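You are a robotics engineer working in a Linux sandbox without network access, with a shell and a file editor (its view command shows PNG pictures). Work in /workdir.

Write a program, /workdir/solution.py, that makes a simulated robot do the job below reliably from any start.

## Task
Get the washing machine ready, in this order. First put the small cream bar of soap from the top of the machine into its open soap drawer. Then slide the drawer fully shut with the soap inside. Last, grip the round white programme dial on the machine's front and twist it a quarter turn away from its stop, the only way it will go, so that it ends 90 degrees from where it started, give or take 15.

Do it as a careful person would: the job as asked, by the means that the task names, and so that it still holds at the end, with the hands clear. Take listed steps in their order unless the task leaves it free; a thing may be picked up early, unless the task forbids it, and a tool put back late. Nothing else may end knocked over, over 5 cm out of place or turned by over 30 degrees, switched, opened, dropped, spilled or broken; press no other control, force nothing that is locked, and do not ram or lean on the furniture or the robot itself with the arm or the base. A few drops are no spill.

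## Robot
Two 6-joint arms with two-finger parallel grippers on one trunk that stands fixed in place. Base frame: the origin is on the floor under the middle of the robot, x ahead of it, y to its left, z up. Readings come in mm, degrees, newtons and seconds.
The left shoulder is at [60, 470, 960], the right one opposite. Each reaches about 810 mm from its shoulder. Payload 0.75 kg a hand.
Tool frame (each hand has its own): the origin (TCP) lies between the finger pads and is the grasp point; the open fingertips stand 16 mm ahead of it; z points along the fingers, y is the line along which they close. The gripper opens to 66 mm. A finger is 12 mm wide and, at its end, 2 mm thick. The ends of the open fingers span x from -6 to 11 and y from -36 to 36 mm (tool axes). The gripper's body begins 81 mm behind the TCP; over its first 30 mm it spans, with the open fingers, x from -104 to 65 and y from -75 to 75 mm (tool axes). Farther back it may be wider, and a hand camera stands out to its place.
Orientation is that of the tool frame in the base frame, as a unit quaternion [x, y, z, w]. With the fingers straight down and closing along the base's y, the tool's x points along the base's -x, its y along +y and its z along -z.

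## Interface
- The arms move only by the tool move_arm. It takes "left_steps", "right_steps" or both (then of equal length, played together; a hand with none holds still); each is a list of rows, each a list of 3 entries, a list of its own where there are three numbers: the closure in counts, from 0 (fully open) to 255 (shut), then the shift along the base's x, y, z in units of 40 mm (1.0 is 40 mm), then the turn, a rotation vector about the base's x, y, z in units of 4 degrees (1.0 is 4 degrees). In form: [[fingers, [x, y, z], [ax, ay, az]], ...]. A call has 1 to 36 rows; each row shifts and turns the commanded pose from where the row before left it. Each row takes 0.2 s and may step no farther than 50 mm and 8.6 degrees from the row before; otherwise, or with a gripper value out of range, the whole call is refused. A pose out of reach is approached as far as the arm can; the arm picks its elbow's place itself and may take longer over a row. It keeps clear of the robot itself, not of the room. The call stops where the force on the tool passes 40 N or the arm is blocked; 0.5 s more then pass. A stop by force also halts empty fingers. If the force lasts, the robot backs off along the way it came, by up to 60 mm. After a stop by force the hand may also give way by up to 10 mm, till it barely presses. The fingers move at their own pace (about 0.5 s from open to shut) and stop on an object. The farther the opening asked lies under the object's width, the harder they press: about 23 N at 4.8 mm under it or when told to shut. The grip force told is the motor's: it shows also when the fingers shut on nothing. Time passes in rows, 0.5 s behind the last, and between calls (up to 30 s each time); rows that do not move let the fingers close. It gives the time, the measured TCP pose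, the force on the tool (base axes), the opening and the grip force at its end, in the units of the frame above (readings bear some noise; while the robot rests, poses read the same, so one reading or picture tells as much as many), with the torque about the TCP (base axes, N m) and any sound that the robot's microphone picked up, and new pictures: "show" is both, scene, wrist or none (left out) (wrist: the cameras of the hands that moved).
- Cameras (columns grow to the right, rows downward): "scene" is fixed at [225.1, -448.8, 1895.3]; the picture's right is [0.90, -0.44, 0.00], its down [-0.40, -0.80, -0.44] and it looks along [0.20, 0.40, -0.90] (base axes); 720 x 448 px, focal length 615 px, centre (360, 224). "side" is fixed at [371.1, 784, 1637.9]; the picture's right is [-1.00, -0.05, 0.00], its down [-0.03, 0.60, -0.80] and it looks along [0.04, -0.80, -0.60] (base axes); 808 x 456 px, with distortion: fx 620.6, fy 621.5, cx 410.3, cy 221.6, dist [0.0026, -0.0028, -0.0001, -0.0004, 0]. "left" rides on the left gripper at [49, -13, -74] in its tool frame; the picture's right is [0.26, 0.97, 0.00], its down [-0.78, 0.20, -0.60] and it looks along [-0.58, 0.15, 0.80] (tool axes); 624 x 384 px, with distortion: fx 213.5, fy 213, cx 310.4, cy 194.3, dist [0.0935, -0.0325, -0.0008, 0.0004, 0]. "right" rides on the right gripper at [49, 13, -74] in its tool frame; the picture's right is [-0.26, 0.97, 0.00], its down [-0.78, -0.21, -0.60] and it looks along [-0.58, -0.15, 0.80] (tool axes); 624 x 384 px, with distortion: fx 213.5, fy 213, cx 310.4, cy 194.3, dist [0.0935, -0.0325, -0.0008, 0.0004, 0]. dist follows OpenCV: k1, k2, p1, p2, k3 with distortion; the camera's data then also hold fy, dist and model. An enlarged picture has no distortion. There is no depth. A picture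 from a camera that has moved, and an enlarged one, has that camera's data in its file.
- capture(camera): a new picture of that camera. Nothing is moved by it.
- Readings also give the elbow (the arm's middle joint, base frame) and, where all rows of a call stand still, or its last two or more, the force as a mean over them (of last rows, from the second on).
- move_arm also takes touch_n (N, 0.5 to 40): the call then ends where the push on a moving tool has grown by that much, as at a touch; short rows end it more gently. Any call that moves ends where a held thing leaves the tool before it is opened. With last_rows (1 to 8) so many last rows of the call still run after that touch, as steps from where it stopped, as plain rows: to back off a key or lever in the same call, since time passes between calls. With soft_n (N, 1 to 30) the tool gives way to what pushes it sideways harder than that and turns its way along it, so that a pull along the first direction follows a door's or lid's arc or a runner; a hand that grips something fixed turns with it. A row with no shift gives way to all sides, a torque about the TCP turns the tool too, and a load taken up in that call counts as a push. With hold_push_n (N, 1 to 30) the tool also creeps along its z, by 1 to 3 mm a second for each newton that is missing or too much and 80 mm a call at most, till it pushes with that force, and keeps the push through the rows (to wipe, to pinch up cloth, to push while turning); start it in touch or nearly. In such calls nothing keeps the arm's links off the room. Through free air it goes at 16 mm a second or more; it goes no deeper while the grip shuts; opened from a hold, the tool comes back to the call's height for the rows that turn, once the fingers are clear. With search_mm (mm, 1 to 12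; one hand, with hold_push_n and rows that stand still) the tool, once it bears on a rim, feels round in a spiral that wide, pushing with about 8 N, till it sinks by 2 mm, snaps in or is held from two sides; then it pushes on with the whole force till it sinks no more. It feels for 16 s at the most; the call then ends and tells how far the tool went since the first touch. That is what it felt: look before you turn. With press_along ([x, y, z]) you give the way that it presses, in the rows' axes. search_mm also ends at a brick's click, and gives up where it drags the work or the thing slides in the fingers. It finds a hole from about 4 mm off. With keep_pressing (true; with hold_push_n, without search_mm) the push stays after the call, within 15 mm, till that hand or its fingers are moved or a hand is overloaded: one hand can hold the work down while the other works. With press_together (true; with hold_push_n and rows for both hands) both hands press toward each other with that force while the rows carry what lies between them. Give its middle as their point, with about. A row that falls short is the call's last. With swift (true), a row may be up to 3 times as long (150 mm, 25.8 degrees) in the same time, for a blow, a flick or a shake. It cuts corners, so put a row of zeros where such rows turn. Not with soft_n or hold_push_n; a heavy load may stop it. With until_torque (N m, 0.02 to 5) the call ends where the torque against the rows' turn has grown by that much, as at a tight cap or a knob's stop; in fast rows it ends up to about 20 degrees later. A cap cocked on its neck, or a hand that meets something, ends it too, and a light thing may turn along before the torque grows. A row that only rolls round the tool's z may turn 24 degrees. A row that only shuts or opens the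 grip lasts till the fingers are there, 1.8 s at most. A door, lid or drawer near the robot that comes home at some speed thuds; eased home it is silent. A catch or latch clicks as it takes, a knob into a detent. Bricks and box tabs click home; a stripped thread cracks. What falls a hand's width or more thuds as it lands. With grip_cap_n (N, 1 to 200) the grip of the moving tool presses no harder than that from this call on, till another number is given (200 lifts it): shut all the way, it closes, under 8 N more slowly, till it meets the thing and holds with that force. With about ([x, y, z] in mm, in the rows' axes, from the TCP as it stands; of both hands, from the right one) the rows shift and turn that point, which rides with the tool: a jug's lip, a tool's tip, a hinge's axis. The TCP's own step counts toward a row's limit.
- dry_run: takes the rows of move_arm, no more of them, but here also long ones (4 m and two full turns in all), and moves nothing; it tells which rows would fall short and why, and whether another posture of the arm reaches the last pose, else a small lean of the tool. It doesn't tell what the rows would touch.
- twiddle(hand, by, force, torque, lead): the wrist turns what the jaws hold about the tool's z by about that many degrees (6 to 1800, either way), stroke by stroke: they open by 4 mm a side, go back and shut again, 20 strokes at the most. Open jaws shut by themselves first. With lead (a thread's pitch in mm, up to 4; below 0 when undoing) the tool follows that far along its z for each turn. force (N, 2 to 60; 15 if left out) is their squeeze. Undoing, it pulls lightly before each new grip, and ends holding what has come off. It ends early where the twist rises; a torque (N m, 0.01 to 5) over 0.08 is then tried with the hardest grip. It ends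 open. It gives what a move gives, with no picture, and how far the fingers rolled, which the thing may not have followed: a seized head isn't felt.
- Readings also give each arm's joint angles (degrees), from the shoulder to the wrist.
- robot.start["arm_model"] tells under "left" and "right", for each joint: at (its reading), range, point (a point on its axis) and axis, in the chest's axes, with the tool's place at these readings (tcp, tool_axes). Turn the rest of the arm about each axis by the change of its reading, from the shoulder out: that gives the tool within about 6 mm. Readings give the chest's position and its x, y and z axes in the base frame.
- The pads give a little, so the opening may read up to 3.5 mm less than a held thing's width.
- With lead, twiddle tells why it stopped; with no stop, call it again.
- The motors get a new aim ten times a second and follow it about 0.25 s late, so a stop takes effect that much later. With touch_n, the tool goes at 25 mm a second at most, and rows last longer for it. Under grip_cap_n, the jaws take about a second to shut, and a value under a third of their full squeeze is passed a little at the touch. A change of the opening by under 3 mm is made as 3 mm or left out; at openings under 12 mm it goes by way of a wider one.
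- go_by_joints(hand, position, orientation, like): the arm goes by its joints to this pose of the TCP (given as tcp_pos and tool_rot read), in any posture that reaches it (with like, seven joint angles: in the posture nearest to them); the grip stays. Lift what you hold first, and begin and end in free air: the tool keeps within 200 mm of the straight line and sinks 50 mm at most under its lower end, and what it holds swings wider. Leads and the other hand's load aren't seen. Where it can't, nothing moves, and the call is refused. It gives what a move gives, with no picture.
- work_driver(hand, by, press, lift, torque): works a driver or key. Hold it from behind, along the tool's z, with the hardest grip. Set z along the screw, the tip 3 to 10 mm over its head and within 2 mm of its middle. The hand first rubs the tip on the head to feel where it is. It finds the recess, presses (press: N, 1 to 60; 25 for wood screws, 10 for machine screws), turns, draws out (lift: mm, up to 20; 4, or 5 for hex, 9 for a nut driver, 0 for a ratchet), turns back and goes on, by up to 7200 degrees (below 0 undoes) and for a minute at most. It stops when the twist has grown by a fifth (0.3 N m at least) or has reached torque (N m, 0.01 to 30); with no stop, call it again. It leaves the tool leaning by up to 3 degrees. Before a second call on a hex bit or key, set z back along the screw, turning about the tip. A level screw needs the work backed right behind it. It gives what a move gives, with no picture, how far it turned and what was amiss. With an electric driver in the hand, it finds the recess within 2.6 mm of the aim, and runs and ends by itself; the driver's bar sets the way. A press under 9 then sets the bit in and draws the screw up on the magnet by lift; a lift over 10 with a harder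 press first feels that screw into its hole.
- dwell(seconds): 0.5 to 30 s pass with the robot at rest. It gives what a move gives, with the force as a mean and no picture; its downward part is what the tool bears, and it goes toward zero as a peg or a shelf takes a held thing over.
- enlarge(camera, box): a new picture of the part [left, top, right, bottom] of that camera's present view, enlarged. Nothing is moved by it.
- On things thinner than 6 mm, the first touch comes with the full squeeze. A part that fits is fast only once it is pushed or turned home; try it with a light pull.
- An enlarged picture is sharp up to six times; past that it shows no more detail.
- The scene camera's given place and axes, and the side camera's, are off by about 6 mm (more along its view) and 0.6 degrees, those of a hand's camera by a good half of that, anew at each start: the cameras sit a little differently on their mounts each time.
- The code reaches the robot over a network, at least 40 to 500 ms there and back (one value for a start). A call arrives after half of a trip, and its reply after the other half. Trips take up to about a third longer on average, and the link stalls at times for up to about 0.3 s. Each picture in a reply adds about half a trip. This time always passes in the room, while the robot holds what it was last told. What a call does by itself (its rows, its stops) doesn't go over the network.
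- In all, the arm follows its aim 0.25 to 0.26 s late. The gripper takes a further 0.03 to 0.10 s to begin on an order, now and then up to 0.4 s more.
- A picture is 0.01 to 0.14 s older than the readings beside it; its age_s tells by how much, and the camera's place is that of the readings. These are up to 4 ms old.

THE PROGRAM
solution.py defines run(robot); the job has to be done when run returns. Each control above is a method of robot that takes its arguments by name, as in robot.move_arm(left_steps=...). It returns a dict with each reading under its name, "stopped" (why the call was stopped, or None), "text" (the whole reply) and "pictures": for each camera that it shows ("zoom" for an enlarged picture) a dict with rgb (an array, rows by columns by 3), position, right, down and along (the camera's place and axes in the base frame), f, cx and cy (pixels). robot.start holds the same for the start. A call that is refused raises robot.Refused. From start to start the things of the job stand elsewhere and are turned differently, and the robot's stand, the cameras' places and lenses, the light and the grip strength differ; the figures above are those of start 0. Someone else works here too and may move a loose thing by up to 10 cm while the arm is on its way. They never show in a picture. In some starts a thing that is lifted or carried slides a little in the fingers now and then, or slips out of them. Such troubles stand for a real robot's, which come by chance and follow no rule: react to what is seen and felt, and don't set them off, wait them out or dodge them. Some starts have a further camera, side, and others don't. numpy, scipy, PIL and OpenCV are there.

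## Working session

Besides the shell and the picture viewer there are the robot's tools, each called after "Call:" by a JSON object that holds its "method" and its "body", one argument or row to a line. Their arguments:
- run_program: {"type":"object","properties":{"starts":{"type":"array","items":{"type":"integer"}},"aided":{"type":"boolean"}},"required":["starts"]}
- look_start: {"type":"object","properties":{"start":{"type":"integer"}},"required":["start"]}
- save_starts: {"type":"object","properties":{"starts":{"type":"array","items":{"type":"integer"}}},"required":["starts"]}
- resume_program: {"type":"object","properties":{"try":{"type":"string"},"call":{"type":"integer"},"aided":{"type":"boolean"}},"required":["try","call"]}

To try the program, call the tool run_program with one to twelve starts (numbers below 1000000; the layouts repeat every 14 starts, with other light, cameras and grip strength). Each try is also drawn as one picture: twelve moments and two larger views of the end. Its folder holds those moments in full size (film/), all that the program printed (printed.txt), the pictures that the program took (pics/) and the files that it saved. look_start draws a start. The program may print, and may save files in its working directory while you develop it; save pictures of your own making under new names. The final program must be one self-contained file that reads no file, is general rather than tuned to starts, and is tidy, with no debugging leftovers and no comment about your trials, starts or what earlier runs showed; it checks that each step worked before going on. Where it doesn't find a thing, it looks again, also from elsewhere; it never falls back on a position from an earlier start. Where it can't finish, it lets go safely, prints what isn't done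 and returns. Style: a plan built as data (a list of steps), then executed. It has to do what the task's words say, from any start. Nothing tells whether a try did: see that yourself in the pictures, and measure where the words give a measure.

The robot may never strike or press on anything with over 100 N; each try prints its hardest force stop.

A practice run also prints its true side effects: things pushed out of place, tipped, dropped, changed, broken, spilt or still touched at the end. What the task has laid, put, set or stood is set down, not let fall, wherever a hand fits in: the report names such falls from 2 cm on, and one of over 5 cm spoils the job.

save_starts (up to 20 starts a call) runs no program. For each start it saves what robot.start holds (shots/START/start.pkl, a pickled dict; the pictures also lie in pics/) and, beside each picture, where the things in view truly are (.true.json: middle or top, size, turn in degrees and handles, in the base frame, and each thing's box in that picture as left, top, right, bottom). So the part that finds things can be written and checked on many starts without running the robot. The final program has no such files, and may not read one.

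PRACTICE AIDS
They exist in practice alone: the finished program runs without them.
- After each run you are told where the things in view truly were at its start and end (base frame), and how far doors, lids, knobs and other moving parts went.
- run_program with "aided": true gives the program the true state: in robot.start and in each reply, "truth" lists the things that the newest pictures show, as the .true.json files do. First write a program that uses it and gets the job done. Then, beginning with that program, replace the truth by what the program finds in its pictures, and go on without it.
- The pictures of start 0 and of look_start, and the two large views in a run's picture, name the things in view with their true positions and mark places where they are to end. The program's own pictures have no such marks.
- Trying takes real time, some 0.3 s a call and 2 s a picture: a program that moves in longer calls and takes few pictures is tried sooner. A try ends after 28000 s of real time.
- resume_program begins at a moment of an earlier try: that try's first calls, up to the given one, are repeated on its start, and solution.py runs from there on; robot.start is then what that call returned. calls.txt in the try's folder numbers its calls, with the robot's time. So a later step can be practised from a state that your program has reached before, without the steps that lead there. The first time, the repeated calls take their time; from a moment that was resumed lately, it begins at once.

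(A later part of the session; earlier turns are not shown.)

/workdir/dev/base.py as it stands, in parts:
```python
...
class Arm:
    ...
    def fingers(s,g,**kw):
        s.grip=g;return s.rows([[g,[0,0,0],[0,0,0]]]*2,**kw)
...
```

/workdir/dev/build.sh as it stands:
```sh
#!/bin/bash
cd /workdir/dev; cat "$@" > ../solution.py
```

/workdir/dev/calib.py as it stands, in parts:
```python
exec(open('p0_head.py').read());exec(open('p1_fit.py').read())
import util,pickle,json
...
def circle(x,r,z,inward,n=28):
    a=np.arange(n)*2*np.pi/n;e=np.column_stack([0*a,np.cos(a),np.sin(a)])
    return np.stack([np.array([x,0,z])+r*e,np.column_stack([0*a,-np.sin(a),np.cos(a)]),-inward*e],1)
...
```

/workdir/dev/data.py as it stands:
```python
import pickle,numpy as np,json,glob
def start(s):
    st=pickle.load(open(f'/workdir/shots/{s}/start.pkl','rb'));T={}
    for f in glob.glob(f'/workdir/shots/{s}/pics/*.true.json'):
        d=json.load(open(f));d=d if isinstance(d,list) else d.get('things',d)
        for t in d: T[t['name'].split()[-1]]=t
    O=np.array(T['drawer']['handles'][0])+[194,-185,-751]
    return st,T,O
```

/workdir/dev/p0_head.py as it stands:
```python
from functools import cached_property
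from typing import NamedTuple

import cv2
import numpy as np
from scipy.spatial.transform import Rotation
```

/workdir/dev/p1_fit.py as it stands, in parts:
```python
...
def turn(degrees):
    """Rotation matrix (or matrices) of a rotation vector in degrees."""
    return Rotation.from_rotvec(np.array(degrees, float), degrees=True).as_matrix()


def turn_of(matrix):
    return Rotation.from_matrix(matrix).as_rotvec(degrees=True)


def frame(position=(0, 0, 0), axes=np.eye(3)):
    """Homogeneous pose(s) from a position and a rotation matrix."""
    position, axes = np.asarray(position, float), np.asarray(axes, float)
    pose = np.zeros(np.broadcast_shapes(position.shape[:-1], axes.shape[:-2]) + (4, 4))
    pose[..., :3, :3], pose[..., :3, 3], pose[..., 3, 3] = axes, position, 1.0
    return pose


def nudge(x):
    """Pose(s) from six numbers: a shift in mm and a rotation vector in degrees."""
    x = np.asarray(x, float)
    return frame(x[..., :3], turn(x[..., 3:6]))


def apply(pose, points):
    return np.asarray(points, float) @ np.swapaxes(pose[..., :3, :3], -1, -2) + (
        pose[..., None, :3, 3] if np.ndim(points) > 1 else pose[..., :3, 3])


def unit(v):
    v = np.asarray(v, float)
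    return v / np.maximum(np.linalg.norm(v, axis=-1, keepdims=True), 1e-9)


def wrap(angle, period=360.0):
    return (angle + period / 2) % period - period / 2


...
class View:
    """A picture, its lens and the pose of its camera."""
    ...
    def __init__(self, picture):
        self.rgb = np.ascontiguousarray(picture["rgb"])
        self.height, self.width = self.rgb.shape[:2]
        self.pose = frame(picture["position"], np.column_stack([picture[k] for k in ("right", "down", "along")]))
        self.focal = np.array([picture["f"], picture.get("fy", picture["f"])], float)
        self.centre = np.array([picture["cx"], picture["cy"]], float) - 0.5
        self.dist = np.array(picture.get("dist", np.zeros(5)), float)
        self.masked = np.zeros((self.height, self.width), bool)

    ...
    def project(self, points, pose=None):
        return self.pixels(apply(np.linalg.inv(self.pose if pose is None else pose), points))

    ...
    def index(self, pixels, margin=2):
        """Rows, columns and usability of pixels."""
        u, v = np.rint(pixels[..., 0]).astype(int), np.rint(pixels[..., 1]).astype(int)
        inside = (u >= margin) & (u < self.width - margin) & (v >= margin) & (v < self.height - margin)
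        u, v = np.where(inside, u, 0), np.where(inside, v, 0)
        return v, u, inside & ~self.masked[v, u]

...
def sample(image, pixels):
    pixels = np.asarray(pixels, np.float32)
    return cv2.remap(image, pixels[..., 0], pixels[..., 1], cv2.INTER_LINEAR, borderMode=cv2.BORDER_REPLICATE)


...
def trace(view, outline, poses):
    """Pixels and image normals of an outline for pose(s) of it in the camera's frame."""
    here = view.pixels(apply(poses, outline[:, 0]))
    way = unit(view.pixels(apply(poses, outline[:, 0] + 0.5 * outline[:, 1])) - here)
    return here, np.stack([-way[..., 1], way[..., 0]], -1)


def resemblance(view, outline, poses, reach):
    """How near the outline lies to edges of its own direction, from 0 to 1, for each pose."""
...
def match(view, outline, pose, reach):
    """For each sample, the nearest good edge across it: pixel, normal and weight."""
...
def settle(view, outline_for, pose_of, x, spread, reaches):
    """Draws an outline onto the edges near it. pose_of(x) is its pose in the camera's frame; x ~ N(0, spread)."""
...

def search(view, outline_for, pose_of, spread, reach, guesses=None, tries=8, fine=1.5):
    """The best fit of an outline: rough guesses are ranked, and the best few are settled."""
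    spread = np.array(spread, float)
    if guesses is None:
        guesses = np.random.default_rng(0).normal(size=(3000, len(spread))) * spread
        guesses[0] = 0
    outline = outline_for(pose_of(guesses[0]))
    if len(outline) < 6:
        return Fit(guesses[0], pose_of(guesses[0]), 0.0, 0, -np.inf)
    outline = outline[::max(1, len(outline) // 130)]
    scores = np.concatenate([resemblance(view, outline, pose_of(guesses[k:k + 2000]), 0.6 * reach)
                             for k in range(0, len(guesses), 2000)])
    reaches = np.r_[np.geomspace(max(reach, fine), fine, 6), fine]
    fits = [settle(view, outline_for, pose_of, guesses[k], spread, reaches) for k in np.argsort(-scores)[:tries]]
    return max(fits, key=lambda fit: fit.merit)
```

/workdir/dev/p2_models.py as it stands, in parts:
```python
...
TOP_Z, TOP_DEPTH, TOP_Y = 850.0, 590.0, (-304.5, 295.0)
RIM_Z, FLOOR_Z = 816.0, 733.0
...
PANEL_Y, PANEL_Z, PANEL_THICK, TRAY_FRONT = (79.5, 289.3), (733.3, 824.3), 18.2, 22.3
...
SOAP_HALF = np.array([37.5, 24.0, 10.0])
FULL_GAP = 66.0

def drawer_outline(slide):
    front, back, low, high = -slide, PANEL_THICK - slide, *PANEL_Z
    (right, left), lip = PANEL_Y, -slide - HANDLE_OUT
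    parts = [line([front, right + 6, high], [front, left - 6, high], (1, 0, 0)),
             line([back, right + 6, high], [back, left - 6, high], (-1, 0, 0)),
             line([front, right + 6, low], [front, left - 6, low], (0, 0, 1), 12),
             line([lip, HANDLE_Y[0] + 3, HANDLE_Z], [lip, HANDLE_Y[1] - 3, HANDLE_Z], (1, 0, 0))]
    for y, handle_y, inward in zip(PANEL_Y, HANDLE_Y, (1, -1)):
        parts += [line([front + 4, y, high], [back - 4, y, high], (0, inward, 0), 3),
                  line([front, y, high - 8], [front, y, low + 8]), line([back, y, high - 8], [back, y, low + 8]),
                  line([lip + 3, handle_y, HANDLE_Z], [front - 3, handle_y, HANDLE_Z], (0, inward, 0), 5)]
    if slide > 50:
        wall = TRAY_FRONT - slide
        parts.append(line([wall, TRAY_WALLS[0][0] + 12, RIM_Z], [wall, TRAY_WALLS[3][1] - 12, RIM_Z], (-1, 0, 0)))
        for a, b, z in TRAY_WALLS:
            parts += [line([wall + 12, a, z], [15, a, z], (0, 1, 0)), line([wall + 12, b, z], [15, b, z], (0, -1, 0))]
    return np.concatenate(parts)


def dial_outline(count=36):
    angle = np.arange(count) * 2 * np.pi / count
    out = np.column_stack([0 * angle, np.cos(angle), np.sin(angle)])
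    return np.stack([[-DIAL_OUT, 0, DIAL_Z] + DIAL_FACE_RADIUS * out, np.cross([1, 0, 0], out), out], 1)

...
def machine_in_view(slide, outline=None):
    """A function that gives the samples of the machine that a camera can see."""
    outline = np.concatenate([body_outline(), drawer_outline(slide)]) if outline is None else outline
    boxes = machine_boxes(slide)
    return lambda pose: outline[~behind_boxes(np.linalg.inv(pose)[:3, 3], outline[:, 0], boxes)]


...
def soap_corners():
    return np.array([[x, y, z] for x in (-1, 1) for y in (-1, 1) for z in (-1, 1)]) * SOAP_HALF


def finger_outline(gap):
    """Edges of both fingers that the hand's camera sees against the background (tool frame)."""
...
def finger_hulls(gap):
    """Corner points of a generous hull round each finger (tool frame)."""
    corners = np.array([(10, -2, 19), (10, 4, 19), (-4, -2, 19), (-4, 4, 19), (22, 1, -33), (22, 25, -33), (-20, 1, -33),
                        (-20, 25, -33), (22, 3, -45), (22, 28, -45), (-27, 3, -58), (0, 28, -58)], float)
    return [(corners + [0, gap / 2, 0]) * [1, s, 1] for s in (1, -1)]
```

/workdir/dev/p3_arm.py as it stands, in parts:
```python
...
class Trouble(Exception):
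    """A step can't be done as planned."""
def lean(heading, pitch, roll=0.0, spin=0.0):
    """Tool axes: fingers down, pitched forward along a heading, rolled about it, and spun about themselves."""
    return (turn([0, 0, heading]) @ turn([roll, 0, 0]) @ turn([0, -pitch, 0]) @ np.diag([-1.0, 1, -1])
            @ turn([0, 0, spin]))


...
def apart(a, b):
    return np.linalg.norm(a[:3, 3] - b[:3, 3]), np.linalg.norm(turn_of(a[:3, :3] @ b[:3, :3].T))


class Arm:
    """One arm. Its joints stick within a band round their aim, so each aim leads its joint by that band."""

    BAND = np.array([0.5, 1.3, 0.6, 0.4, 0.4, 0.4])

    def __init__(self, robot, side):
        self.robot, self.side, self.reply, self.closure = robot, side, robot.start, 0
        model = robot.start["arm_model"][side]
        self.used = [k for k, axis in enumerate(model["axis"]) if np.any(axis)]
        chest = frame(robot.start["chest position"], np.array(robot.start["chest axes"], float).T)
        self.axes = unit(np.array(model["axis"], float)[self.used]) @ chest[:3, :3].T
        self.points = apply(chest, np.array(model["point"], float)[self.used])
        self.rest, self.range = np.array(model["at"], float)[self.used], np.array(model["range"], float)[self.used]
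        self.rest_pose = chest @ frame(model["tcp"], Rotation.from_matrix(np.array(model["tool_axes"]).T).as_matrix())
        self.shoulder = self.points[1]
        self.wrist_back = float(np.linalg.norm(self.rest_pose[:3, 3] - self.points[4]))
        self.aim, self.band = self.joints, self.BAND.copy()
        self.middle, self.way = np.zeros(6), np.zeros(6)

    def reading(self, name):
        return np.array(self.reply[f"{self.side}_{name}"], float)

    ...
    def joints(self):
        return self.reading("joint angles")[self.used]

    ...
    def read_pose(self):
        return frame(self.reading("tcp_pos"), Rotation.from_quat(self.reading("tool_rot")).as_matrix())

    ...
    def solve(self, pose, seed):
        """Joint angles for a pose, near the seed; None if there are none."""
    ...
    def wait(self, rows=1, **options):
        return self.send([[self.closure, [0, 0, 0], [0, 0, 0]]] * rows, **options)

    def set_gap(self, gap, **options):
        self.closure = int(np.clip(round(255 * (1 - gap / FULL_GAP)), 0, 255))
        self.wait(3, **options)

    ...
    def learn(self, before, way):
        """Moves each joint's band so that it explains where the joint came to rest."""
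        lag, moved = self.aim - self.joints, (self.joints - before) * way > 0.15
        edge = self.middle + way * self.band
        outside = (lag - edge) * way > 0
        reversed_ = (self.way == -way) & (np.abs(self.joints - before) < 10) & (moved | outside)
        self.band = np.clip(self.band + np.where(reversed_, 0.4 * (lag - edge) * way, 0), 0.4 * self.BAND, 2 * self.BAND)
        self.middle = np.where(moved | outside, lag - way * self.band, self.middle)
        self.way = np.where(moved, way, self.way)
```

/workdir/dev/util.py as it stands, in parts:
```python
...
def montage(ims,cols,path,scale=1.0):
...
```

View /tmp/m.png

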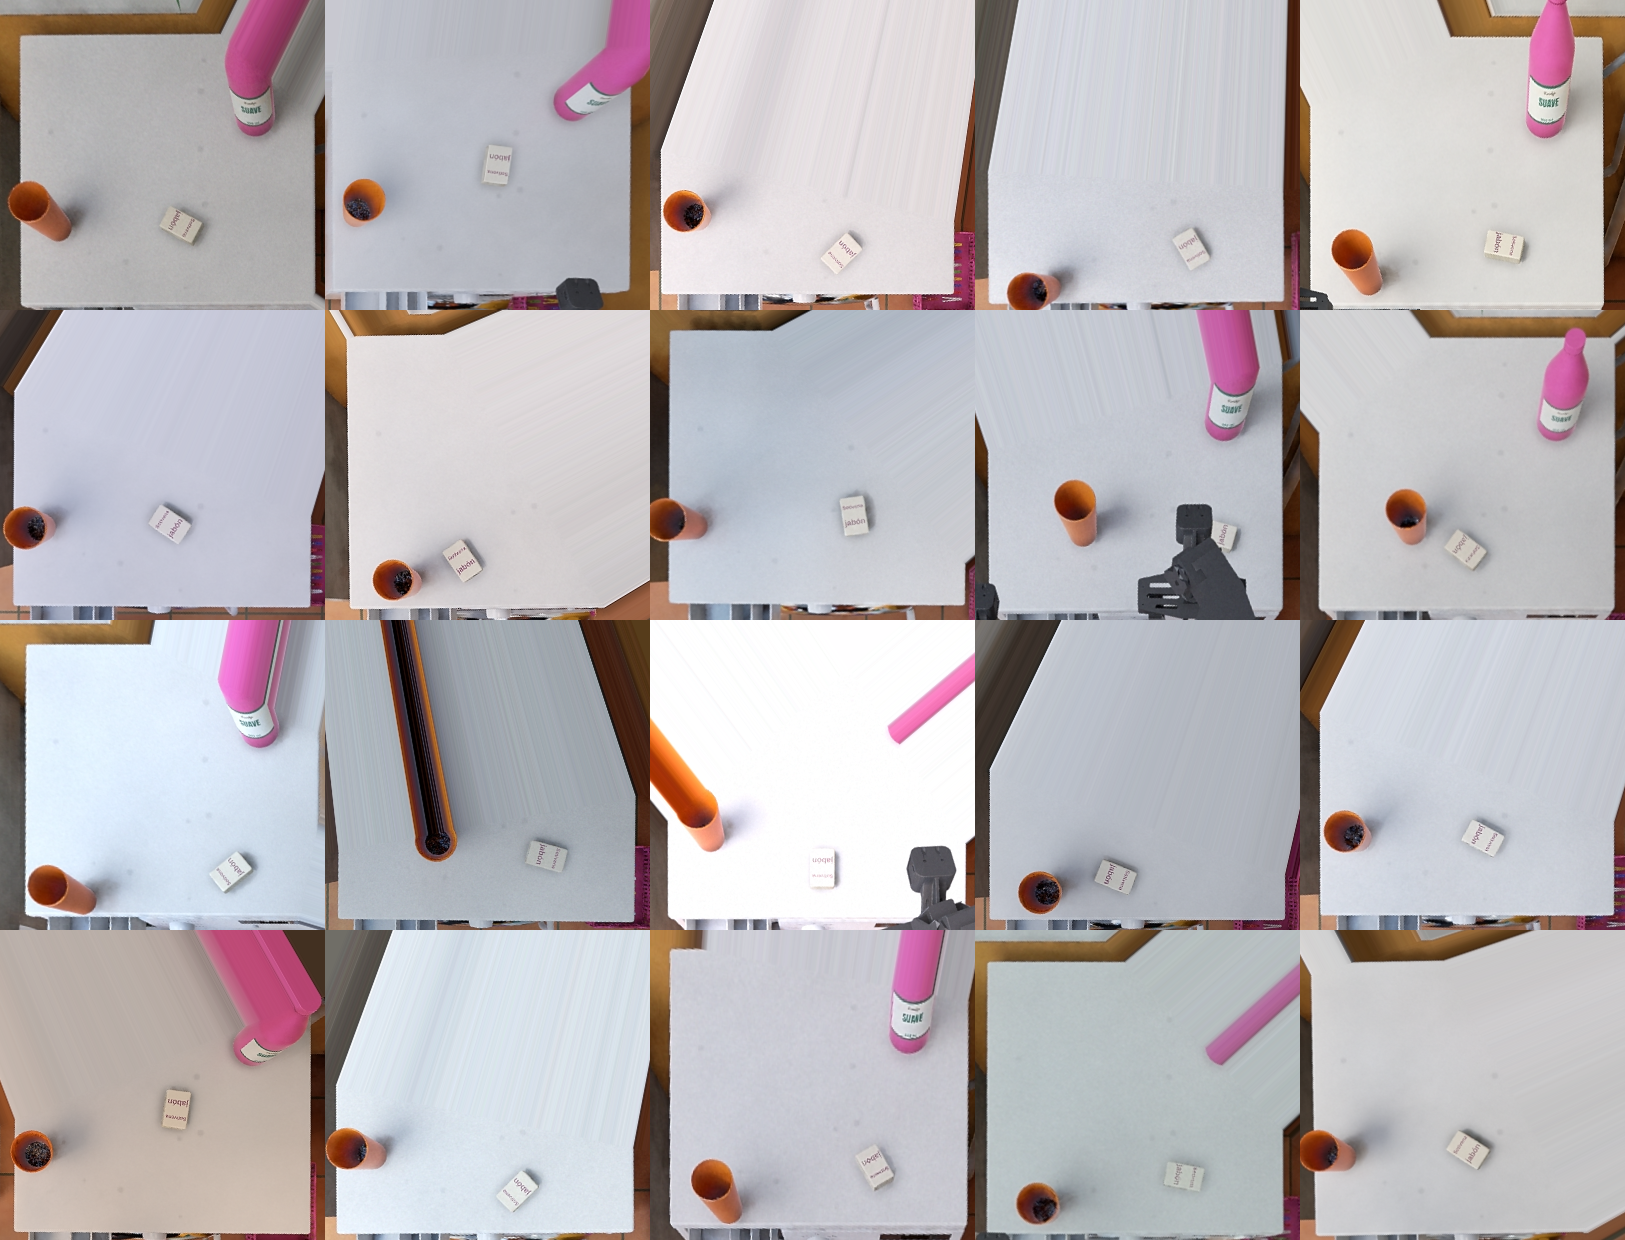

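View /tmp/m2.png

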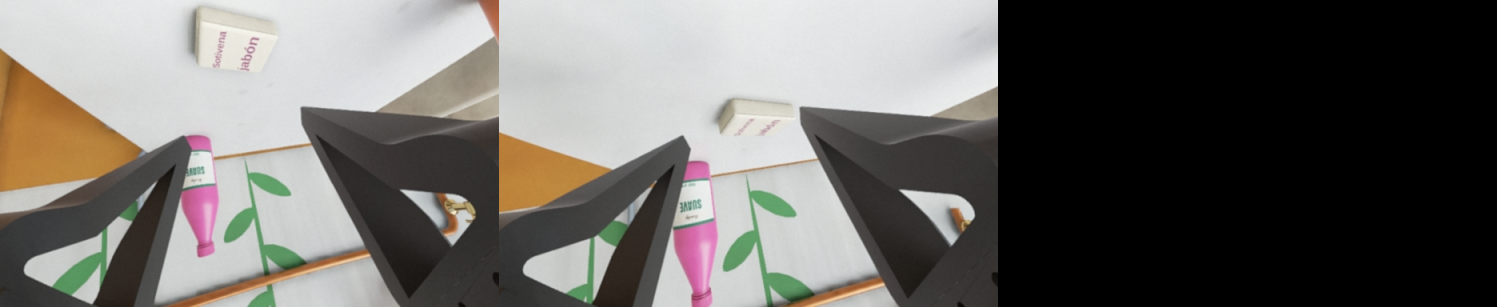

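```bash
cd /workdir/dev; cat > p4_see.py <<'E'
# ---------------------------------------------------------------- finding things

def grid(*axes):
    return np.stack(np.meshgrid(*axes, indexing="ij"), -1).reshape(-1, len(axes))


def on_floor(x):
    """Pose(s) from x, y and a heading."""
    x = np.asarray(x, float)
    return frame(x * [1, 1, 0], turn(x[..., 2:] * [0, 0, 1]))


def find_machine(view):
    """The machine's place in the base frame and the camera's pose in the machine's frame, or None."""
    middle, spread = np.array([530.0, -170, 0]), [150, 150, 3, 6, 6, 9, 0.6, 0.6, 0.6]

    def pose_of(x):
        return np.linalg.inv(view.pose @ nudge(x[..., 3:])) @ on_floor(middle + x[..., :3])

    guesses = grid(np.arange(-160, 161, 8), np.arange(-240, 241, 8), np.arange(-12, 13, 3), *[[0]] * 6)
    guesses = guesses[np.argsort(np.abs(guesses).sum(1))]
    fits = [search(view, machine_in_view(slide), pose_of, spread, 6, guesses, tries=4) for slide in (170, 130)]
    fit = max(fits, key=lambda fit: fit.merit)
    if fit.support < 0.35 or fit.count < 80:
        return None
    return on_floor(middle + fit.x[:3]), np.linalg.inv(fit.pose)


def find_slide(view, camera):
    """How far the drawer stands out, and the share of its front's outline that was seen there."""
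    pose, best = np.linalg.inv(camera), (0.0, None, 0.0)
    for slide in np.arange(0, 205, 1.0):
        outline = machine_in_view(slide, drawer_front_outline(slide))(pose)
        if len(outline) >= 10:
            here = trace(view, outline, pose)[0]
            edge, _, weight = match(view, outline, pose, 2)
            usable = view.index(here)[2]
            hits = (usable * weight * np.exp(-((edge - here) ** 2).sum(1) / 2)).sum()
            best = max(best, (hits, slide, hits / max(usable.sum(), 1)), key=lambda found: found[0])
    return best[1:]


class TopMap:
    """The machine's top as seen from above, made from one picture."""

    CELL = 2.0

    def __init__(self, view, camera, height):
        xs, ys = np.arange(6, TOP_DEPTH - 6, self.CELL), np.arange(TOP_Y[0] + 6, TOP_Y[1] - 6, self.CELL)
        self.points = grid(xs, ys, [TOP_Z + height]).reshape(len(xs), len(ys), 3)
        pixels = view.project(self.points.reshape(-1, 3), camera).reshape(len(xs), len(ys), 2)
        self.seen = view.index(pixels)[2]
        self.colour = np.log(sample(view.rgb, pixels).astype(np.float32) + 8)
        self.edges = sample(np.linalg.norm(view.slope, axis=2), pixels)
        if self.seen.any():
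            self.colour -= np.percentile(self.colour[self.seen], 60, axis=0)
        self.vivid = self.seen & (np.ptp(self.colour, axis=2) > 0.42)
        self.dark = self.seen & (self.colour.max(2) < -0.75)

    def grown(self, mask, by):
        return cv2.distanceTransform((~mask).astype(np.uint8), cv2.DIST_L2, 3) * self.CELL <= by


def find_obstacles(view, camera):
    """Coloured things that stand on the machine: x, y and radius of each."""
    top, found = TopMap(view, camera, 5), []
    vivid = cv2.morphologyEx(top.vivid.astype(np.uint8), cv2.MORPH_CLOSE, np.ones((5, 5), np.uint8))
    count, labels = cv2.connectedComponents(cv2.morphologyEx(vivid, cv2.MORPH_OPEN, np.ones((5, 5), np.uint8)))
    for label in range(1, count):
        points = top.points[labels == label][:, :2]
        if len(points) * top.CELL ** 2 < 900:
            continue
        away = unit(points.mean(0) - camera[:2, 3])
        depth = points @ away
        foot = points[depth < depth.min() + 60]
        found.append([*foot.mean(0), 42.0])
    return np.array(found).reshape(-1, 3)


def soap_spots(view, camera, most=3):
    """Places on the top where something pale with fine detail lies, the likeliest first."""
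    top = TopMap(view, camera, 12)
    plain = top.seen & ~top.grown(top.vivid, 16) & ~top.grown(top.dark, 8)
    detail = cv2.GaussianBlur(np.where(plain, np.clip(top.edges - 3, 0, 10), 0).astype(np.float32), (0, 0), 20 / top.CELL)
    spots = []
    while len(spots) < most and detail.max() > 0.25:
        spots.append(top.points[np.unravel_index(detail.argmax(), detail.shape)][:2])
        detail[np.linalg.norm(top.points[..., :2] - spots[-1], axis=2) < 60] = 0
    return spots


E
python3 - <<'E'
import re
s=open('p2_models.py').read()
s=s.replace('''def drawer_outline(slide):
    front, back''','''def drawer_front_outline(slide):
    front, back''').replace('''    if slide > 50:
        wall = TRAY_FRONT - slide
''','''    return np.concatenate(parts)


def drawer_outline(slide):
    parts, wall = [drawer_front_outline(slide)], TRAY_FRONT - slide
    if slide > 50:
''')
open('p2_models.py','w').write(s)
E
cat > lib.py <<'E'
for _f in ('p0_head.py','p1_fit.py','p2_models.py','p3_arm.py','p4_see.py'): exec(open('/workdir/dev/'+_f).read())
from data import *
from util import montage
import time
np.set_printoptions(precision=1,suppress=True,linewidth=200)
def draw(view,outline,pose,col=(255,0,0),scale=1,img=None):
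    im=cv2.resize(view.rgb,None,fx=scale,fy=scale,interpolation=cv2.INTER_CUBIC) if img is None else img
    if len(outline)==0: return im
    here=trace(view,outline,pose)[0];ok=view.index(here)[2]
    for u in here[ok]:
        cv2.circle(im,tuple(np.rint(((u+.5)*scale-.5)*16).astype(int)),12,col,-1,cv2.LINE_AA,4)
    return im
E
cat > t5.py <<'E'
exec(open('lib.py').read())
from multiprocessing import Pool
def one(s):
    st,T,O=start(s);v=View(st['pictures']['scene']);t=time.time()
    r=find_machine(v)
    if r is None: return f'{s} none',v.rgb
    M,cam=r;t=time.time()-t
    sl=find_slide(v,cam);ob=find_obstacles(v,cam);sp=soap_spots(v,cam)
    so=np.array(T['soap']['centre'])-O;cu=np.array(T['cup']['centre'])-O if 'cup' in T else np.zeros(3)
    im=draw(v,machine_in_view(170)(np.linalg.inv(cam)),np.linalg.inv(cam))
    return f"{s} t{t:.1f} err {M[:3,3]-O} yaw {turn_of(M[:3,:3])[2]:.1f} slide {sl[0]} {sl[1]:.2f} soap {[ (p-so[:2]).round() for p in sp]} cup {cu[:2]} {ob[:,:2].round().tolist()} rot {turn_of(Rotation.from_quat(st['right_tool_rot']).as_matrix()@np.diag([-1,1,-1]))}",im
cv2.setNumThreads(1)
with Pool(4) as p: R=p.map(one,range(20))
for r in R: print(r[0])
montage([r[1] for r in R],4,'/tmp/m.png',0.6)
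E
nproc; OMP_NUM_THREADS=1 python3 t5.py
```

```text
2
0 t7.1 err [-1.7 -1.7  0. ] yaw 0.2 slide 170.0 0.58 soap [array([ -9., -22.]), array([167., 324.]), array([-151.,  324.])] cup [159. 217.] [[161.0, 221.0], [352.0, -186.0], [449.0, -171.0], [562.0, -36.0]] rot [1.6 1.4 0.1]
1 t5.8 err [12.9 13.7  0. ] yaw 0.0 slide 170.0 0.52 soap [array([ 4., -4.]), array([ 120., -194.]), array([-56.,  -4.])] cup [159. 246.] [[169.0, 239.0], [380.0, -170.0]] rot [-0.5  0.5  0. ]
2 t5.8 err [10.1  9.1 -0. ] yaw -0.0 slide 170.0 0.59 soap [array([ 15., -18.]), array([ -79., -226.]), array([ -19., -226.])] cup [0. 0.] [[165.0, 238.0]] rot [-0.3  0.3  0. ]
3 t5.9 err [0.1 3.9 0. ] yaw 0.4 slide 170.0 0.49 soap [array([ 12., -18.]), array([-22., 406.]), array([ 38., 406.])] cup [ 31. 175.] [[33.0, 183.0]] rot [1.6 1.1 0. ]
4 t6.7 err [ 3.6 12.1  0. ] yaw 0.1 slide 170.0 0.69 soap [array([ -8., -28.]), array([298., -76.]), array([-4., 32.])] cup [ 49. 175.] [[52.0, 178.0], [357.0, -182.0], [480.0, -196.0]] rot [ 0.7  0.7 -0.1]
5 t6.3 err [ 7.8  1.4 -0. ] yaw -0.3 slide 171.0 0.59 soap [array([  2., -18.]), array([  8., 216.]), array([-162., -280.])] cup [159. 237.] [[155.0, 262.0]] rot [-0.5  0.3  0. ]
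6 t6.4 err [ -0.  -16.2   0. ] yaw 0.5 slide 170.0 0.61 soap [array([  1., -16.]), array([-29.,  72.]), array([23., 40.])] cup [ 53. 175.] [[56.0, 197.0], [565.0, 164.0]] rot [-0.5  0.3  0.1]
7 t6.1 err [ 5.6 -5.6 -0. ] yaw -0.4 slide 170.0 0.61 soap [array([  3., -20.]), array([-173.,  370.]), array([-113.,  370.])] cup [159. 243.] [[158.0, 248.0], [565.0, 146.0]] rot [-0.3  0.3  0. ]
8 t6.1 err [3.3 9.5 0. ] yaw 0.2 slide 171.0 0.51 soap [array([ -9., -34.]), array([253., -34.]), array([  63., -132.])] cup [159. 102.] [[165.0, 104.0], [357.0, -179.0], [455.0, -215.0]] rot [-0.3  0.5  0. ]
9 t6.2 err [11.1 -3.8 -0. ] yaw -0.1 slide 170.0 0.55 soap [array([ -3., -20.]), array([ 259., -208.]), array([27., 32.])] cup [0. 0.] [[166.0, 112.0], [438.0, -200.0]] rot [-0.6  0.3  0. ]
10 t6.1 err [14.  -6.8 -0. ] yaw -0.1 slide 170.0 0.54 soap [array([-12., -14.]), array([-28., 258.]), array([ 36., -50.])] cup [ 30. 175.] [[31.0, 180.0], [355.0, -192.0], [435.0, -146.0], [564.0, 110.0]] rot [1.8 1.3 0. ]
11 t6.7 err [-0.   7.7 -0. ] yaw -0.6 slide 170.0 0.56 soap [array([13.,  0.]), array([-127., -176.]), array([   7., -176.])] cup [159.  93.] [[149.0, 91.0]] rot [-0.3  0.5  0.1]
12 t6.3 err [ 3.5 -1.9 -0. ] yaw -0.1 slide 170.0 0.45 soap [array([ -1., -20.]), array([ 81., 178.]), array([-53.,  10.])] cup [159. 208.] [[165.0, 210.0]] rot [-0.2  0.5  0.1]
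13 t6.3 err [ 5.5  0.4 -0. ] yaw -0.0 slide 170.0 0.60 soap [array([ 14., -16.]), array([-2., 42.]), array([ -34., -338.])] cup [ 58. 175.] [[53.0, 186.0]] rot [-0.3  0.5  0.1]
14 t6.2 err [ 9.3 -8.6 -0. ] yaw -0.0 slide 170.0 0.60 soap [array([13., -8.]), array([-151., -262.]), array([ -51., -262.])] cup [159. 217.] [[169.0, 242.0]] rot [-0.3  0.5  0. ]
15 t6.4 err [ 0.5  3.1 -0. ] yaw -0.4 slide 170.0 0.63 soap [array([  8., -10.]), array([-40.,  26.]), array([-48., -34.])] cup [159. 246.] [[159.0, 249.0], [390.0, -173.0]] rot [-0.3  0.3  0. ]
16 t3.8 err [-4.4  3.5  0. ] yaw 0.2 slide 170.0 0.57 soap [array([ 17., -20.]), array([-35.,  10.]), array([-79., 360.])] cup [159. 220.] [[163.0, 232.0]] rot [0.8 0.6 0. ]
17 t2.9 err [ 5.1 -5.1 -0. ] yaw -0.2 slide 170.0 0.60 soap [array([-10., -16.]), array([300., -66.]), array([134., 406.])] cup [ 31. 175.] [[34.0, 178.0], [357.0, -183.0]] rot [1.7 1.1 0. ]
18 t2.6 err [-5.5  4.1 -0. ] yaw -0.1 slide 171.0 0.37 soap [array([ 6., -4.]), array([   6., -198.]), array([ -54., -198.])] cup [ 49. 175.] [[61.0, 189.0], [564.0, 146.0]] rot [-0.3  0.3  0. ]
19 t2.1 err [-10.   -2.3   0. ] yaw 0.8 slide 170.0 0.66 soap [array([-12., -18.]), array([ 16., 212.]), array([24., 30.])] cup [159. 237.] [[163.0, 244.0], [564.0, 90.0]] rot [1.6 1.3 0. ]
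```

```bash
cd /workdir/dev; python3 - <<'E'
s=open('p1_fit.py').read()
i=s.index('def search(')
s=s[:i]+'''def search(view, outline_for, pose_of, spread, reach, groups=None, tries=8, fine=1.5):
    """The best fit of an outline: rough guesses are ranked, and the best few are settled.

    The guesses come in groups, each of which shows the camera about the same outline."""
    spread = np.array(spread, float)
    if groups is None:
        groups = [np.vstack([0 * spread, np.random.default_rng(0).normal(size=(3000, len(spread))) * spread])]
    scores = []
    for guesses in groups:
        outline = outline_for(pose_of(guesses.mean(0)))
        outline = outline[::max(1, len(outline) // 130)]
        for part in np.array_split(guesses, 1 + len(guesses) // 2000):
            scores.append(resemblance(view, outline, pose_of(part), 0.6 * reach) if len(outline) else np.zeros(len(part)))
    reaches = np.r_[np.geomspace(max(reach, fine), fine, 6), fine]
    best = np.concatenate(groups)[np.argsort(-np.concatenate(scores))[:tries]]
    return max((settle(view, outline_for, pose_of, guess, spread, reaches) for guess in best), key=lambda fit: fit.merit)


'''
open('p1_fit.py','w').write(s)
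s=open('p4_see.py').read()
s=s.replace("    guesses = guesses[np.argsort(np.abs(guesses).sum(1))]\n","").replace("6, guesses, tries=4","6, [guesses], tries=4").replace("TOP_DEPTH - 6, self.CELL","TOP_DEPTH - 60, self.CELL")
s+='''def fit_soap(view, camera_of, spot, doubt, around=40.0):
    """Fits the soap near a spot on the top. camera_of(x) is the camera's pose for a slip x in height and tilt."""
    def pose_of(x):
        return np.linalg.inv(camera_of(x[..., 3:])) @ soap_at(x[..., :3] + [*spot, 0])

    steps = np.linspace(-around, around, 25)
    groups = [grid(steps, steps, [heading], *[[0]] * 3) for heading in np.arange(-90, 90, 7.5)]
    scale = view.focal[0] / np.linalg.norm(pose_of(np.zeros(6))[:3, 3])
    fit = search(view, soap_silhouette, pose_of, [60, 60, 500, *doubt], max(3.0, 5 * scale), groups, tries=12)
    return fit, soap_at(fit.x[:3] + [*spot, 0])


def soap_at(x):
    return frame([0, 0, TOP_Z + SOAP_HALF[2]]) @ on_floor(x)


'''
open('p4_see.py','w').write(s)
s=open('p3_arm.py').read()
s=s.replace("BAND = np.array([0.5, 1.3, 0.6, 0.4, 0.4, 0.4])","BAND = np.array([0.2, 1.3, 0.5, 0.25, 0.3, 0.25])")
s=s.replace("0.4 * (lag - edge) * way, 0), 0.4 * self.BAND, 2 * self.BAND)","0.25 * (lag - edge) * way, 0), 0.7 * self.BAND, 1.5 * self.BAND)")
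s=s.replace("""        self.aim, self.band = self.joints, self.BAND.copy()
""","""        self.aim, self.band = self.joints, self.BAND.copy()
        plumb = frame(self.read_pose[:3, 3], lean(0, 0))
        if apart(plumb, self.read_pose)[1] < 4:
            self.aim = self.solve(plumb, self.joints)
""")
open('p3_arm.py','w').write(s)
E
cat > p5_hand.py <<'E'
# ---------------------------------------------------------------- the hand, in the machine's frame

def back(pose, by):
    """A pose drawn back along its fingers."""
    return pose @ frame([0, 0, -by])


def raised(pose, by):
    return frame([0, 0, by]) @ pose


class Hand:
    """The working hand. Its camera tells how its true pose differs from the one that is read."""

    def __init__(self, robot, arm, machine):
        self.robot, self.arm, self.machine = robot, arm, machine
        self.error = np.zeros(6)
        self.given_mount = np.linalg.inv(Arm(robot, arm.side).read_pose) @ View(robot.start["pictures"][arm.side]).pose
        self.mount, self.mount_fits = self.given_mount, []

    def true(self, read, error=None):
        error = self.error if error is None else error
        read = np.linalg.inv(self.machine) @ read
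        return frame(read[:3, 3] + error[..., :3], turn(error[..., 3:]) @ read[:3, :3])

    def as_read(self, pose):
        return self.machine @ frame(pose[:3, 3] - self.error[:3], turn(-self.error[3:]) @ pose[:3, :3])

    @property
    def pose(self):
        return self.true(self.arm.read_pose)

    def camera(self, view, change=np.zeros(6)):
        return self.true(view.pose @ np.linalg.inv(self.given_mount), self.error + change) @ self.mount

    def look(self):
        """A picture from the hand's camera, with the fingers masked."""
        view = View(self.robot.capture(camera=self.arm.side)["pictures"][self.arm.side])
        if len(self.mount_fits) < 4 and self.arm.gap > FULL_GAP - 3:
            self.calibrate(View(view.picture))
        mask = np.zeros(view.masked.shape, np.uint8)
        for hull in finger_hulls(self.arm.gap):
            points = apply(np.linalg.inv(self.mount), hull)
            points[:, 2] = np.maximum(points[:, 2], np.maximum(0.4 * np.linalg.norm(points[:, :2], axis=1), 6))
            cv2.fillConvexPoly(mask, cv2.convexHull(view.pixels(points).astype(np.int32)), 1)
        view.masked = cv2.dilate(mask, np.ones((7, 7), np.uint8)) > 0
        return view

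    def calibrate(self, view):
        """Finds the camera's true place on the hand from the fingers' outline."""
        outline = finger_outline(self.arm.gap)
        self.mount_fits.append(search(view, lambda pose: outline, lambda x: np.linalg.inv(self.given_mount @ nudge(x)),
                                      [3, 3, 6, 0.2, 0.2, 0.2], 8, tries=10))
        self.mount = np.linalg.inv(max(self.mount_fits, key=lambda fit: fit.merit).pose)

    def locate(self, view, slide, shift=7.0, tilt=2.5):
        """Corrects the hand's pose by the machine's edges in a picture. Tells whether they were found."""
        fit = search(view, machine_in_view(slide), lambda x: np.linalg.inv(self.camera(view, x)),
                     [shift] * 3 + [tilt] * 3, 14)
        found = fit.support > 0.42 and fit.count > 40
        if found:
            self.error = self.error + fit.x
        return found

    def posture(self, pose):
        return self.arm.posture(self.as_read(pose))

    def stretch(self, pose):
        return self.arm.stretch(self.as_read(pose))

    def drive(self, poses, speed):
        postures = [self.posture(pose) for pose in poses]
        if any(posture is None for posture in postures):
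            raise Trouble("a pose is out of the arm's reach")
        return self.arm.drive(postures, speed)

    def go(self, pose, speed=120.0, within=8.0):
        """Goes to a pose in free air, and corrects until the readings are within so many mm of it."""
        stops = 0
        for _ in range(5):
            stopped = self.drive([pose], speed)
            far, turned = apart(self.pose, pose)
            if far <= within and turned <= max(2.0, 0.6 * within):
                return
            stops += bool(stopped)
            speed = min(speed, 60.0) if stopped or far < 40 else speed
            if stops == 3:
                break
        if far > max(12.0, 2 * within) or turned > 10:
            raise Trouble(f"the hand stays {far:.0f} mm short of its place ({stopped or 'not stopped'})")


E
sed -i 's/        self.rgb = np.ascontiguousarray(picture\["rgb"\])/        self.picture, self.rgb = picture, np.ascontiguousarray(picture["rgb"])/' p1_fit.py
cat > dev_log.py <<'E'
import pickle as _pk
np.set_printoptions(precision=1,suppress=True,linewidth=220)
_F=open('dev.txt','w');_LOG=[];_S={}
def note(*a): print(*a,file=_F,flush=True)
def _truth(r):
    if r.get('truth'):
        for t in r['truth']: _S[t['name'].split()[-1]]=t
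def _wrap(cls,name,after):
    f=getattr(cls,name)
    def g(self,*a,**k):
        r=f(self,*a,**k);after(self,r,*a,**k);return r
    setattr(cls,name,g)
def _look(h,v,*a,**k):
    import inspect
    tag='/'.join(f.function for f in inspect.stack()[2:4])
    _LOG.append(dict(tag=tag,pic=v.picture,masked=v.masked,camera=h.camera(v),hand=h.pose,mount=h.mount,gap=h.arm.gap,error=h.error.copy(),machine=h.machine,given=h.given_mount,truth=dict(_S)))
    _pk.dump(_LOG,open('log.pkl','wb'));note('look',len(_LOG)-1,tag,'hand',h.pose[:3,3],'gap',h.arm.gap,'mount',(h.mount-h.given_mount)[:3,3])
_wrap(Hand,'look',_look)
_wrap(Hand,'locate',lambda h,r,*a,**k:note('  locate',r,h.error,'sup %.2f n %d'%(_S['fit'].support,_S['fit'].count)))
def _drv(h,r,poses,speed,**k):
    A=h.arm;note('  drive',poses[-1][:3,3],'err',h.pose[:3,3]-poses[-1][:3,3],'%.1f deg'%apart(h.pose,poses[-1])[1],'q',A.joints.round(),'F',A.reading('ft_force').round(),'st %.0f'%h.stretch(poses[-1]),'t',A.reply['clock'],r or '',[f'{k}: {v}' for k,v in A.reply.items() if 'sound' in k or 'hear' in k] or '')
_wrap(Hand,'drive',_drv)
_wrap(Arm,'send',lambda A,r,*a,**k:_truth(r))
_search=search
def search(*a,**k):
    _S['fit']=_search(*a,**k);return _S['fit']

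E
cat > x2.py <<'E'
VARIANT={}
def grasp_for(hand,soap,pitches=(40,44,48,52,55)):
    best=None
    for end in(0,180):
        for pitch in pitches:
            for roll in(0,4,-4,8,-8):
                pose=soap@frame(axes=turn([0,0,end]))@frame([-20,0,10.5+0.45*abs(roll)],lean(0,pitch,roll))
                cost=max(0,hand.stretch(pose)-540)+2.5*abs(roll)+1.5*abs(pitch-pitches[2])
                if hand.posture(pose) is not None and hand.posture(back(pose,110)) is not None and(best is None or cost<best[0]):best=(cost,pose,pitch,roll)
    note('grasp',best[0],best[2:],hand.stretch(best[1]))
    return best[1]
def see_soap(hand,spot,slide,around=40):
    view=hand.look();hand.locate(view,slide,5,2)
    spots=[spot] if around<40 else soap_spots(view,hand.camera(view),2)
    def change(x): return np.concatenate([0*x[...,:2],x,0*x[...,:1]],-1)
    R=[fit_soap(view,lambda x:hand.camera(view,change(x)),s,[6,1.5,1.5],around) for s in spots]
    fit,soap=max(R,key=lambda r:r[0].merit)
    hand.error=hand.error+change(fit.x[3:])
    note('  soap',soap[:2,3],turn_of(soap[:3,:3])[2].round(1),'x',fit.x[3:],'sup %.2f n %d'%(fit.support,fit.count),'spots',spots,'true',np.array(_S['soap']['centre'])-_S['O'],wrap(_S['soap']['yaw']+90,180))
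    return soap
def run(robot):
    _truth(robot.start);_S['O']=np.array(_S['drawer']['handles'][0])+[194,-185,-751]
    left,right=Arm(robot,'left'),Arm(robot,'right')
    left.drive([left.posture(frame([300,640,1130],lean(20,15)))],200)
    right.drive([right.posture(frame([280,-700,1120],lean(0,10)))],200)
    view=View(robot.capture(camera='scene')['pictures']['scene'])
    machine,camera=find_machine(view);slide=find_slide(view,camera)[0]
    spot=soap_spots(view,camera)[0]
    fit,soap=fit_soap(view,lambda x:camera+0*x[...,:1,None],spot,[1,1,1])
    note('scene soap',soap[:2,3],turn_of(soap[:3,:3])[2],fit.support,'true',np.array(_S['soap']['centre'])-_S['O'],wrap(_S['soap']['yaw']+90,180))
    hand=Hand(robot,right,machine)
    hand.go(frame([-60,-30,1020],lean(10,8)),200,20)
    hand.locate(hand.look(),slide,12,3)
    pit=[(46,48,50,52,55),(36,38,40,44,48,52,55)][int(abs(_S['O'][1])>200)]
    g=grasp_for(hand,soap,pit);hand.go(raised(back(g,100),20),150,12)
    soap=see_soap(hand,None,slide)
    for k in range(3):
        g=grasp_for(hand,soap,pit);hand.go(back(g,45),80,4)
        old=soap;soap=see_soap(hand,None,slide)
        if apart(old,soap)[0]<20:break
    g=grasp_for(hand,soap,pit);hand.go(g,40,3)
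    soap=see_soap(hand,soap[:2,3],slide,12)
    right.set_gap(0);right.wait(2)
    hold=np.linalg.inv(hand.pose)@soap;note('gap',right.gap,right.reading('grip_force'),'hold',hold[:3,3]);hand.look()
    hand.go(raised(hand.pose,45),60,12);hand.look()
    hand.go(frame([45,0,950],lean(25,27)),120,20);hand.look()
    A=lean(90,24,-10,180)
    hand.go(frame([45,20,950],lean(60,27,0,180)),120,20)
    hand.go(frame([-75,115,925],A),120,15);hand.locate(hand.look(),slide)
    hand.go(frame([-88,221,905],A),80,6);hand.locate(hand.look(),slide)
    c=apply(frame(axes=A)@hold,soap_corners());z=max(FLOOR_Z-c[:,2].min(),791);note('corners',c.min(0),c.max(0),z)
    hand.go(frame([-88,221,850],A),60,4);hand.locate(hand.look(),slide,4,1.5)
    hand.drive([frame([-88,221,z],A)],30);hand.locate(hand.look(),slide,4,1.5)
    if hand.pose[2,3]>z+2: hand.drive([frame([-88,221,z],A)],20)
    robot.capture(camera='scene');_truth(right.wait(1,show='scene'));note('before release',hand.pose[:3,3],_S['soap'])
    right.set_gap(58);hand.look()
    hand.drive([frame([-88,221,890],A)],40);right.set_gap(66);hand.locate(hand.look(),slide)
    _truth(right.wait(1,show='both'));note('after',_S['soap'],_S['O'])
E
./build.sh p0_head.py p1_fit.py p2_models.py p3_arm.py p4_see.py p5_hand.py dev_log.py x2.py; python3 -c "import ast;ast.parse(open('../solution.py').read())"
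```

```text
(no output)
```

Call:
{"method": "run_program", "body": {
  "starts": [0,2],
  "aided": true
}}

```text
start 0: the program crashed; ended at 15 s after 5 calls; force stops 0; side effects: none; picture: runs/007_start0/film.png
truly, at the start (base frame, mm): guest soap middle [683.0, -202.0, 860.0], turned 152.0 degrees; washing machine soap drawer middle [437.0, 16.0, 770.0], slid to 170.0 (shut 0.0, open 200.0); washing machine program dial middle [516.0, -165.0, 776.0], turned to 0.0 degrees (shut 0.0, open 315.0); washing powder cup middle [685.0, 52.0, 905.0], turned -90.0 degrees
truly, at the end (base frame, mm): guest soap middle [683.0, -202.0, 860.0], turned 152.0 degrees; washing machine soap drawer middle [437.0, 16.0, 770.0], slid to 170.0 (shut 0.0, open 200.0); washing machine program dial middle [516.0, -165.0, 776.0], turned to 0.0 degrees (shut 0.0, open 315.0); washing machine power button middle [524.0, -320.0, 760.0], slid to -0.0 (shut 0.0, open 2.0); washing machine start button middle [524.0, -425.0, 760.0], slid to -0.0 (shut 0.0, open 2.0); washing powder cup middle [685.0, 52.0, 905.0], turned -90.0 degrees
truly, parts that move: washing machine soap drawer slides from 0 (shut) to 200 (open) mm: 170 at the start, 170 to 170 on the way, 170 at the end; washing machine program dial turns from 0 (shut) to 315 (open) degrees: 0 at the start, 0 to 0 on the way, 0 at the end; washing machine power button slides from 0 (shut) to 2 (open) mm: -0 at the start, -0 to -0 on the way, -0 at the end; washing machine start button slides from 0 (shut) to 2 (open) mm: -0 at the start, -0 to -0 on the way, -0 at the end
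Traceback (most recent call last):
  File "solution.py", line 768, in run
    hand.locate(hand.look(),slide,12,3)
                ~~~~~~~~~^^
  File "solution.py", line 719, in g
    r=f(self,*a,**k);after(self,r,*a,**k);return r
                     ~~~~~^^^^^^^^^^^^^^^
  File "solution.py", line 725, in _look
    _pk.dump(_LOG,open('log.pkl','wb'));note('look',len(_LOG)-1,tag,'hand',h.pose[:3,3],'gap',h.arm.gap,'mount',(h.mount-h.given_mount)[:3,3])
    ~~~~~~~~^^^^^^^^^^^^^^^^^^^^^^^^^^^
_pickle.PicklingError: Can't pickle <class '<run_path>.Fit'>: import of module '<run_path>' failed

start 2: the program crashed; ended at 18 s after 5 calls; force stops 0; side effects: none; picture: runs/007_start2/film.png
truly, at the start (base frame, mm): guest soap middle [661.0, -287.0, 860.0], turned 44.0 degrees; washing machine soap drawer middle [487.0, -35.0, 770.0], slid to 170.0 (shut 0.0, open 200.0); washing machine program dial middle [566.0, -215.0, 776.0], turned to 0.0 degrees (shut 0.0, open 315.0); washing machine power button middle [574.0, -370.0, 760.0], slid to -0.0 (shut 0.0, open 2.0)
truly, at the end (base frame, mm): guest soap middle [661.0, -287.0, 860.0], turned 44.0 degrees; washing machine soap drawer middle [487.0, -35.0, 770.0], slid to 170.0 (shut 0.0, open 200.0); washing machine program dial middle [566.0, -215.0, 776.0], turned to 0.0 degrees (shut 0.0, open 315.0); washing machine power button middle [574.0, -370.0, 760.0], slid to -0.0 (shut 0.0, open 2.0); washing powder cup middle [735.0, 5.0, 905.0], turned -90.0 degrees; washing machine start button middle [574.0, -475.0, 760.0], slid to -0.0 (shut 0.0, open 2.0)
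truly, parts that move: washing machine soap drawer slides from 0 (shut) to 200 (open) mm: 170 at the start, 170 to 170 on the way, 170 at the end; washing machine program dial turns from 0 (shut) to 315 (open) degrees: 0 at the start, 0 to 0 on the way, 0 at the end; washing machine power button slides from 0 (shut) to 2 (open) mm: -0 at the start, -0 to -0 on the way, -0 at the end; washing machine start button slides from 0 (shut) to 2 (open) mm: -0 at the start, -0 to -0 on the way, -0 at the end
Traceback (most recent call last):
  File "solution.py", line 768, in run
    hand.locate(hand.look(),slide,12,3)
                ~~~~~~~~~^^
  File "solution.py", line 719, in g
    r=f(self,*a,**k);after(self,r,*a,**k);return r
                     ~~~~~^^^^^^^^^^^^^^^
  File "solution.py", line 725, in _look
    _pk.dump(_LOG,open('log.pkl','wb'));note('look',len(_LOG)-1,tag,'hand',h.pose[:3,3],'gap',h.arm.gap,'mount',(h.mount-h.given_mount)[:3,3])
    ~~~~~~~~^^^^^^^^^^^^^^^^^^^^^^^^^^^
_pickle.PicklingError: Can't pickle <class '<run_path>.Fit'>: import of module '<run_path>' failed
```

```bash
cd /workdir/dev; sed -i "s/truth=dict(_S)/truth={k:v for k,v in _S.items() if k!='fit'}/" dev_log.py; ./build.sh p0_head.py p1_fit.py p2_models.py p3_arm.py p4_see.py p5_hand.py dev_log.py x2.py; wc -l p*.py; cat ../runs/007_start*/dev.txt
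```

```text
    7 p0_head.py
  231 p1_fit.py
  109 p2_models.py
  163 p3_arm.py
  106 p4_see.py
   92 p5_hand.py
  708 total
scene soap [163.8 -40.9] 62.22311192177871 0.4983676203380771 true [157. -37. 860.] 62.0
  drive [ -60.  -30. 1020.] err [ 2.1 -2.8 -4.7] 0.9 deg q [34. 21. 70. -2. 82. 24.] F [-16. -11.  -6.] st 529 t 14.2  
scene soap [ 89.8 -72.9] -46.26333961653745 0.4299236807482817 true [ 85. -72. 860.] -46.0
  drive [ -60.  -30. 1020.] err [ -0.2   4.9 -12.2] 0.9 deg q [28. 29. 58. -3. 86. 18.] F [-17. -10.  -5.] st 557 t 17.7  
```

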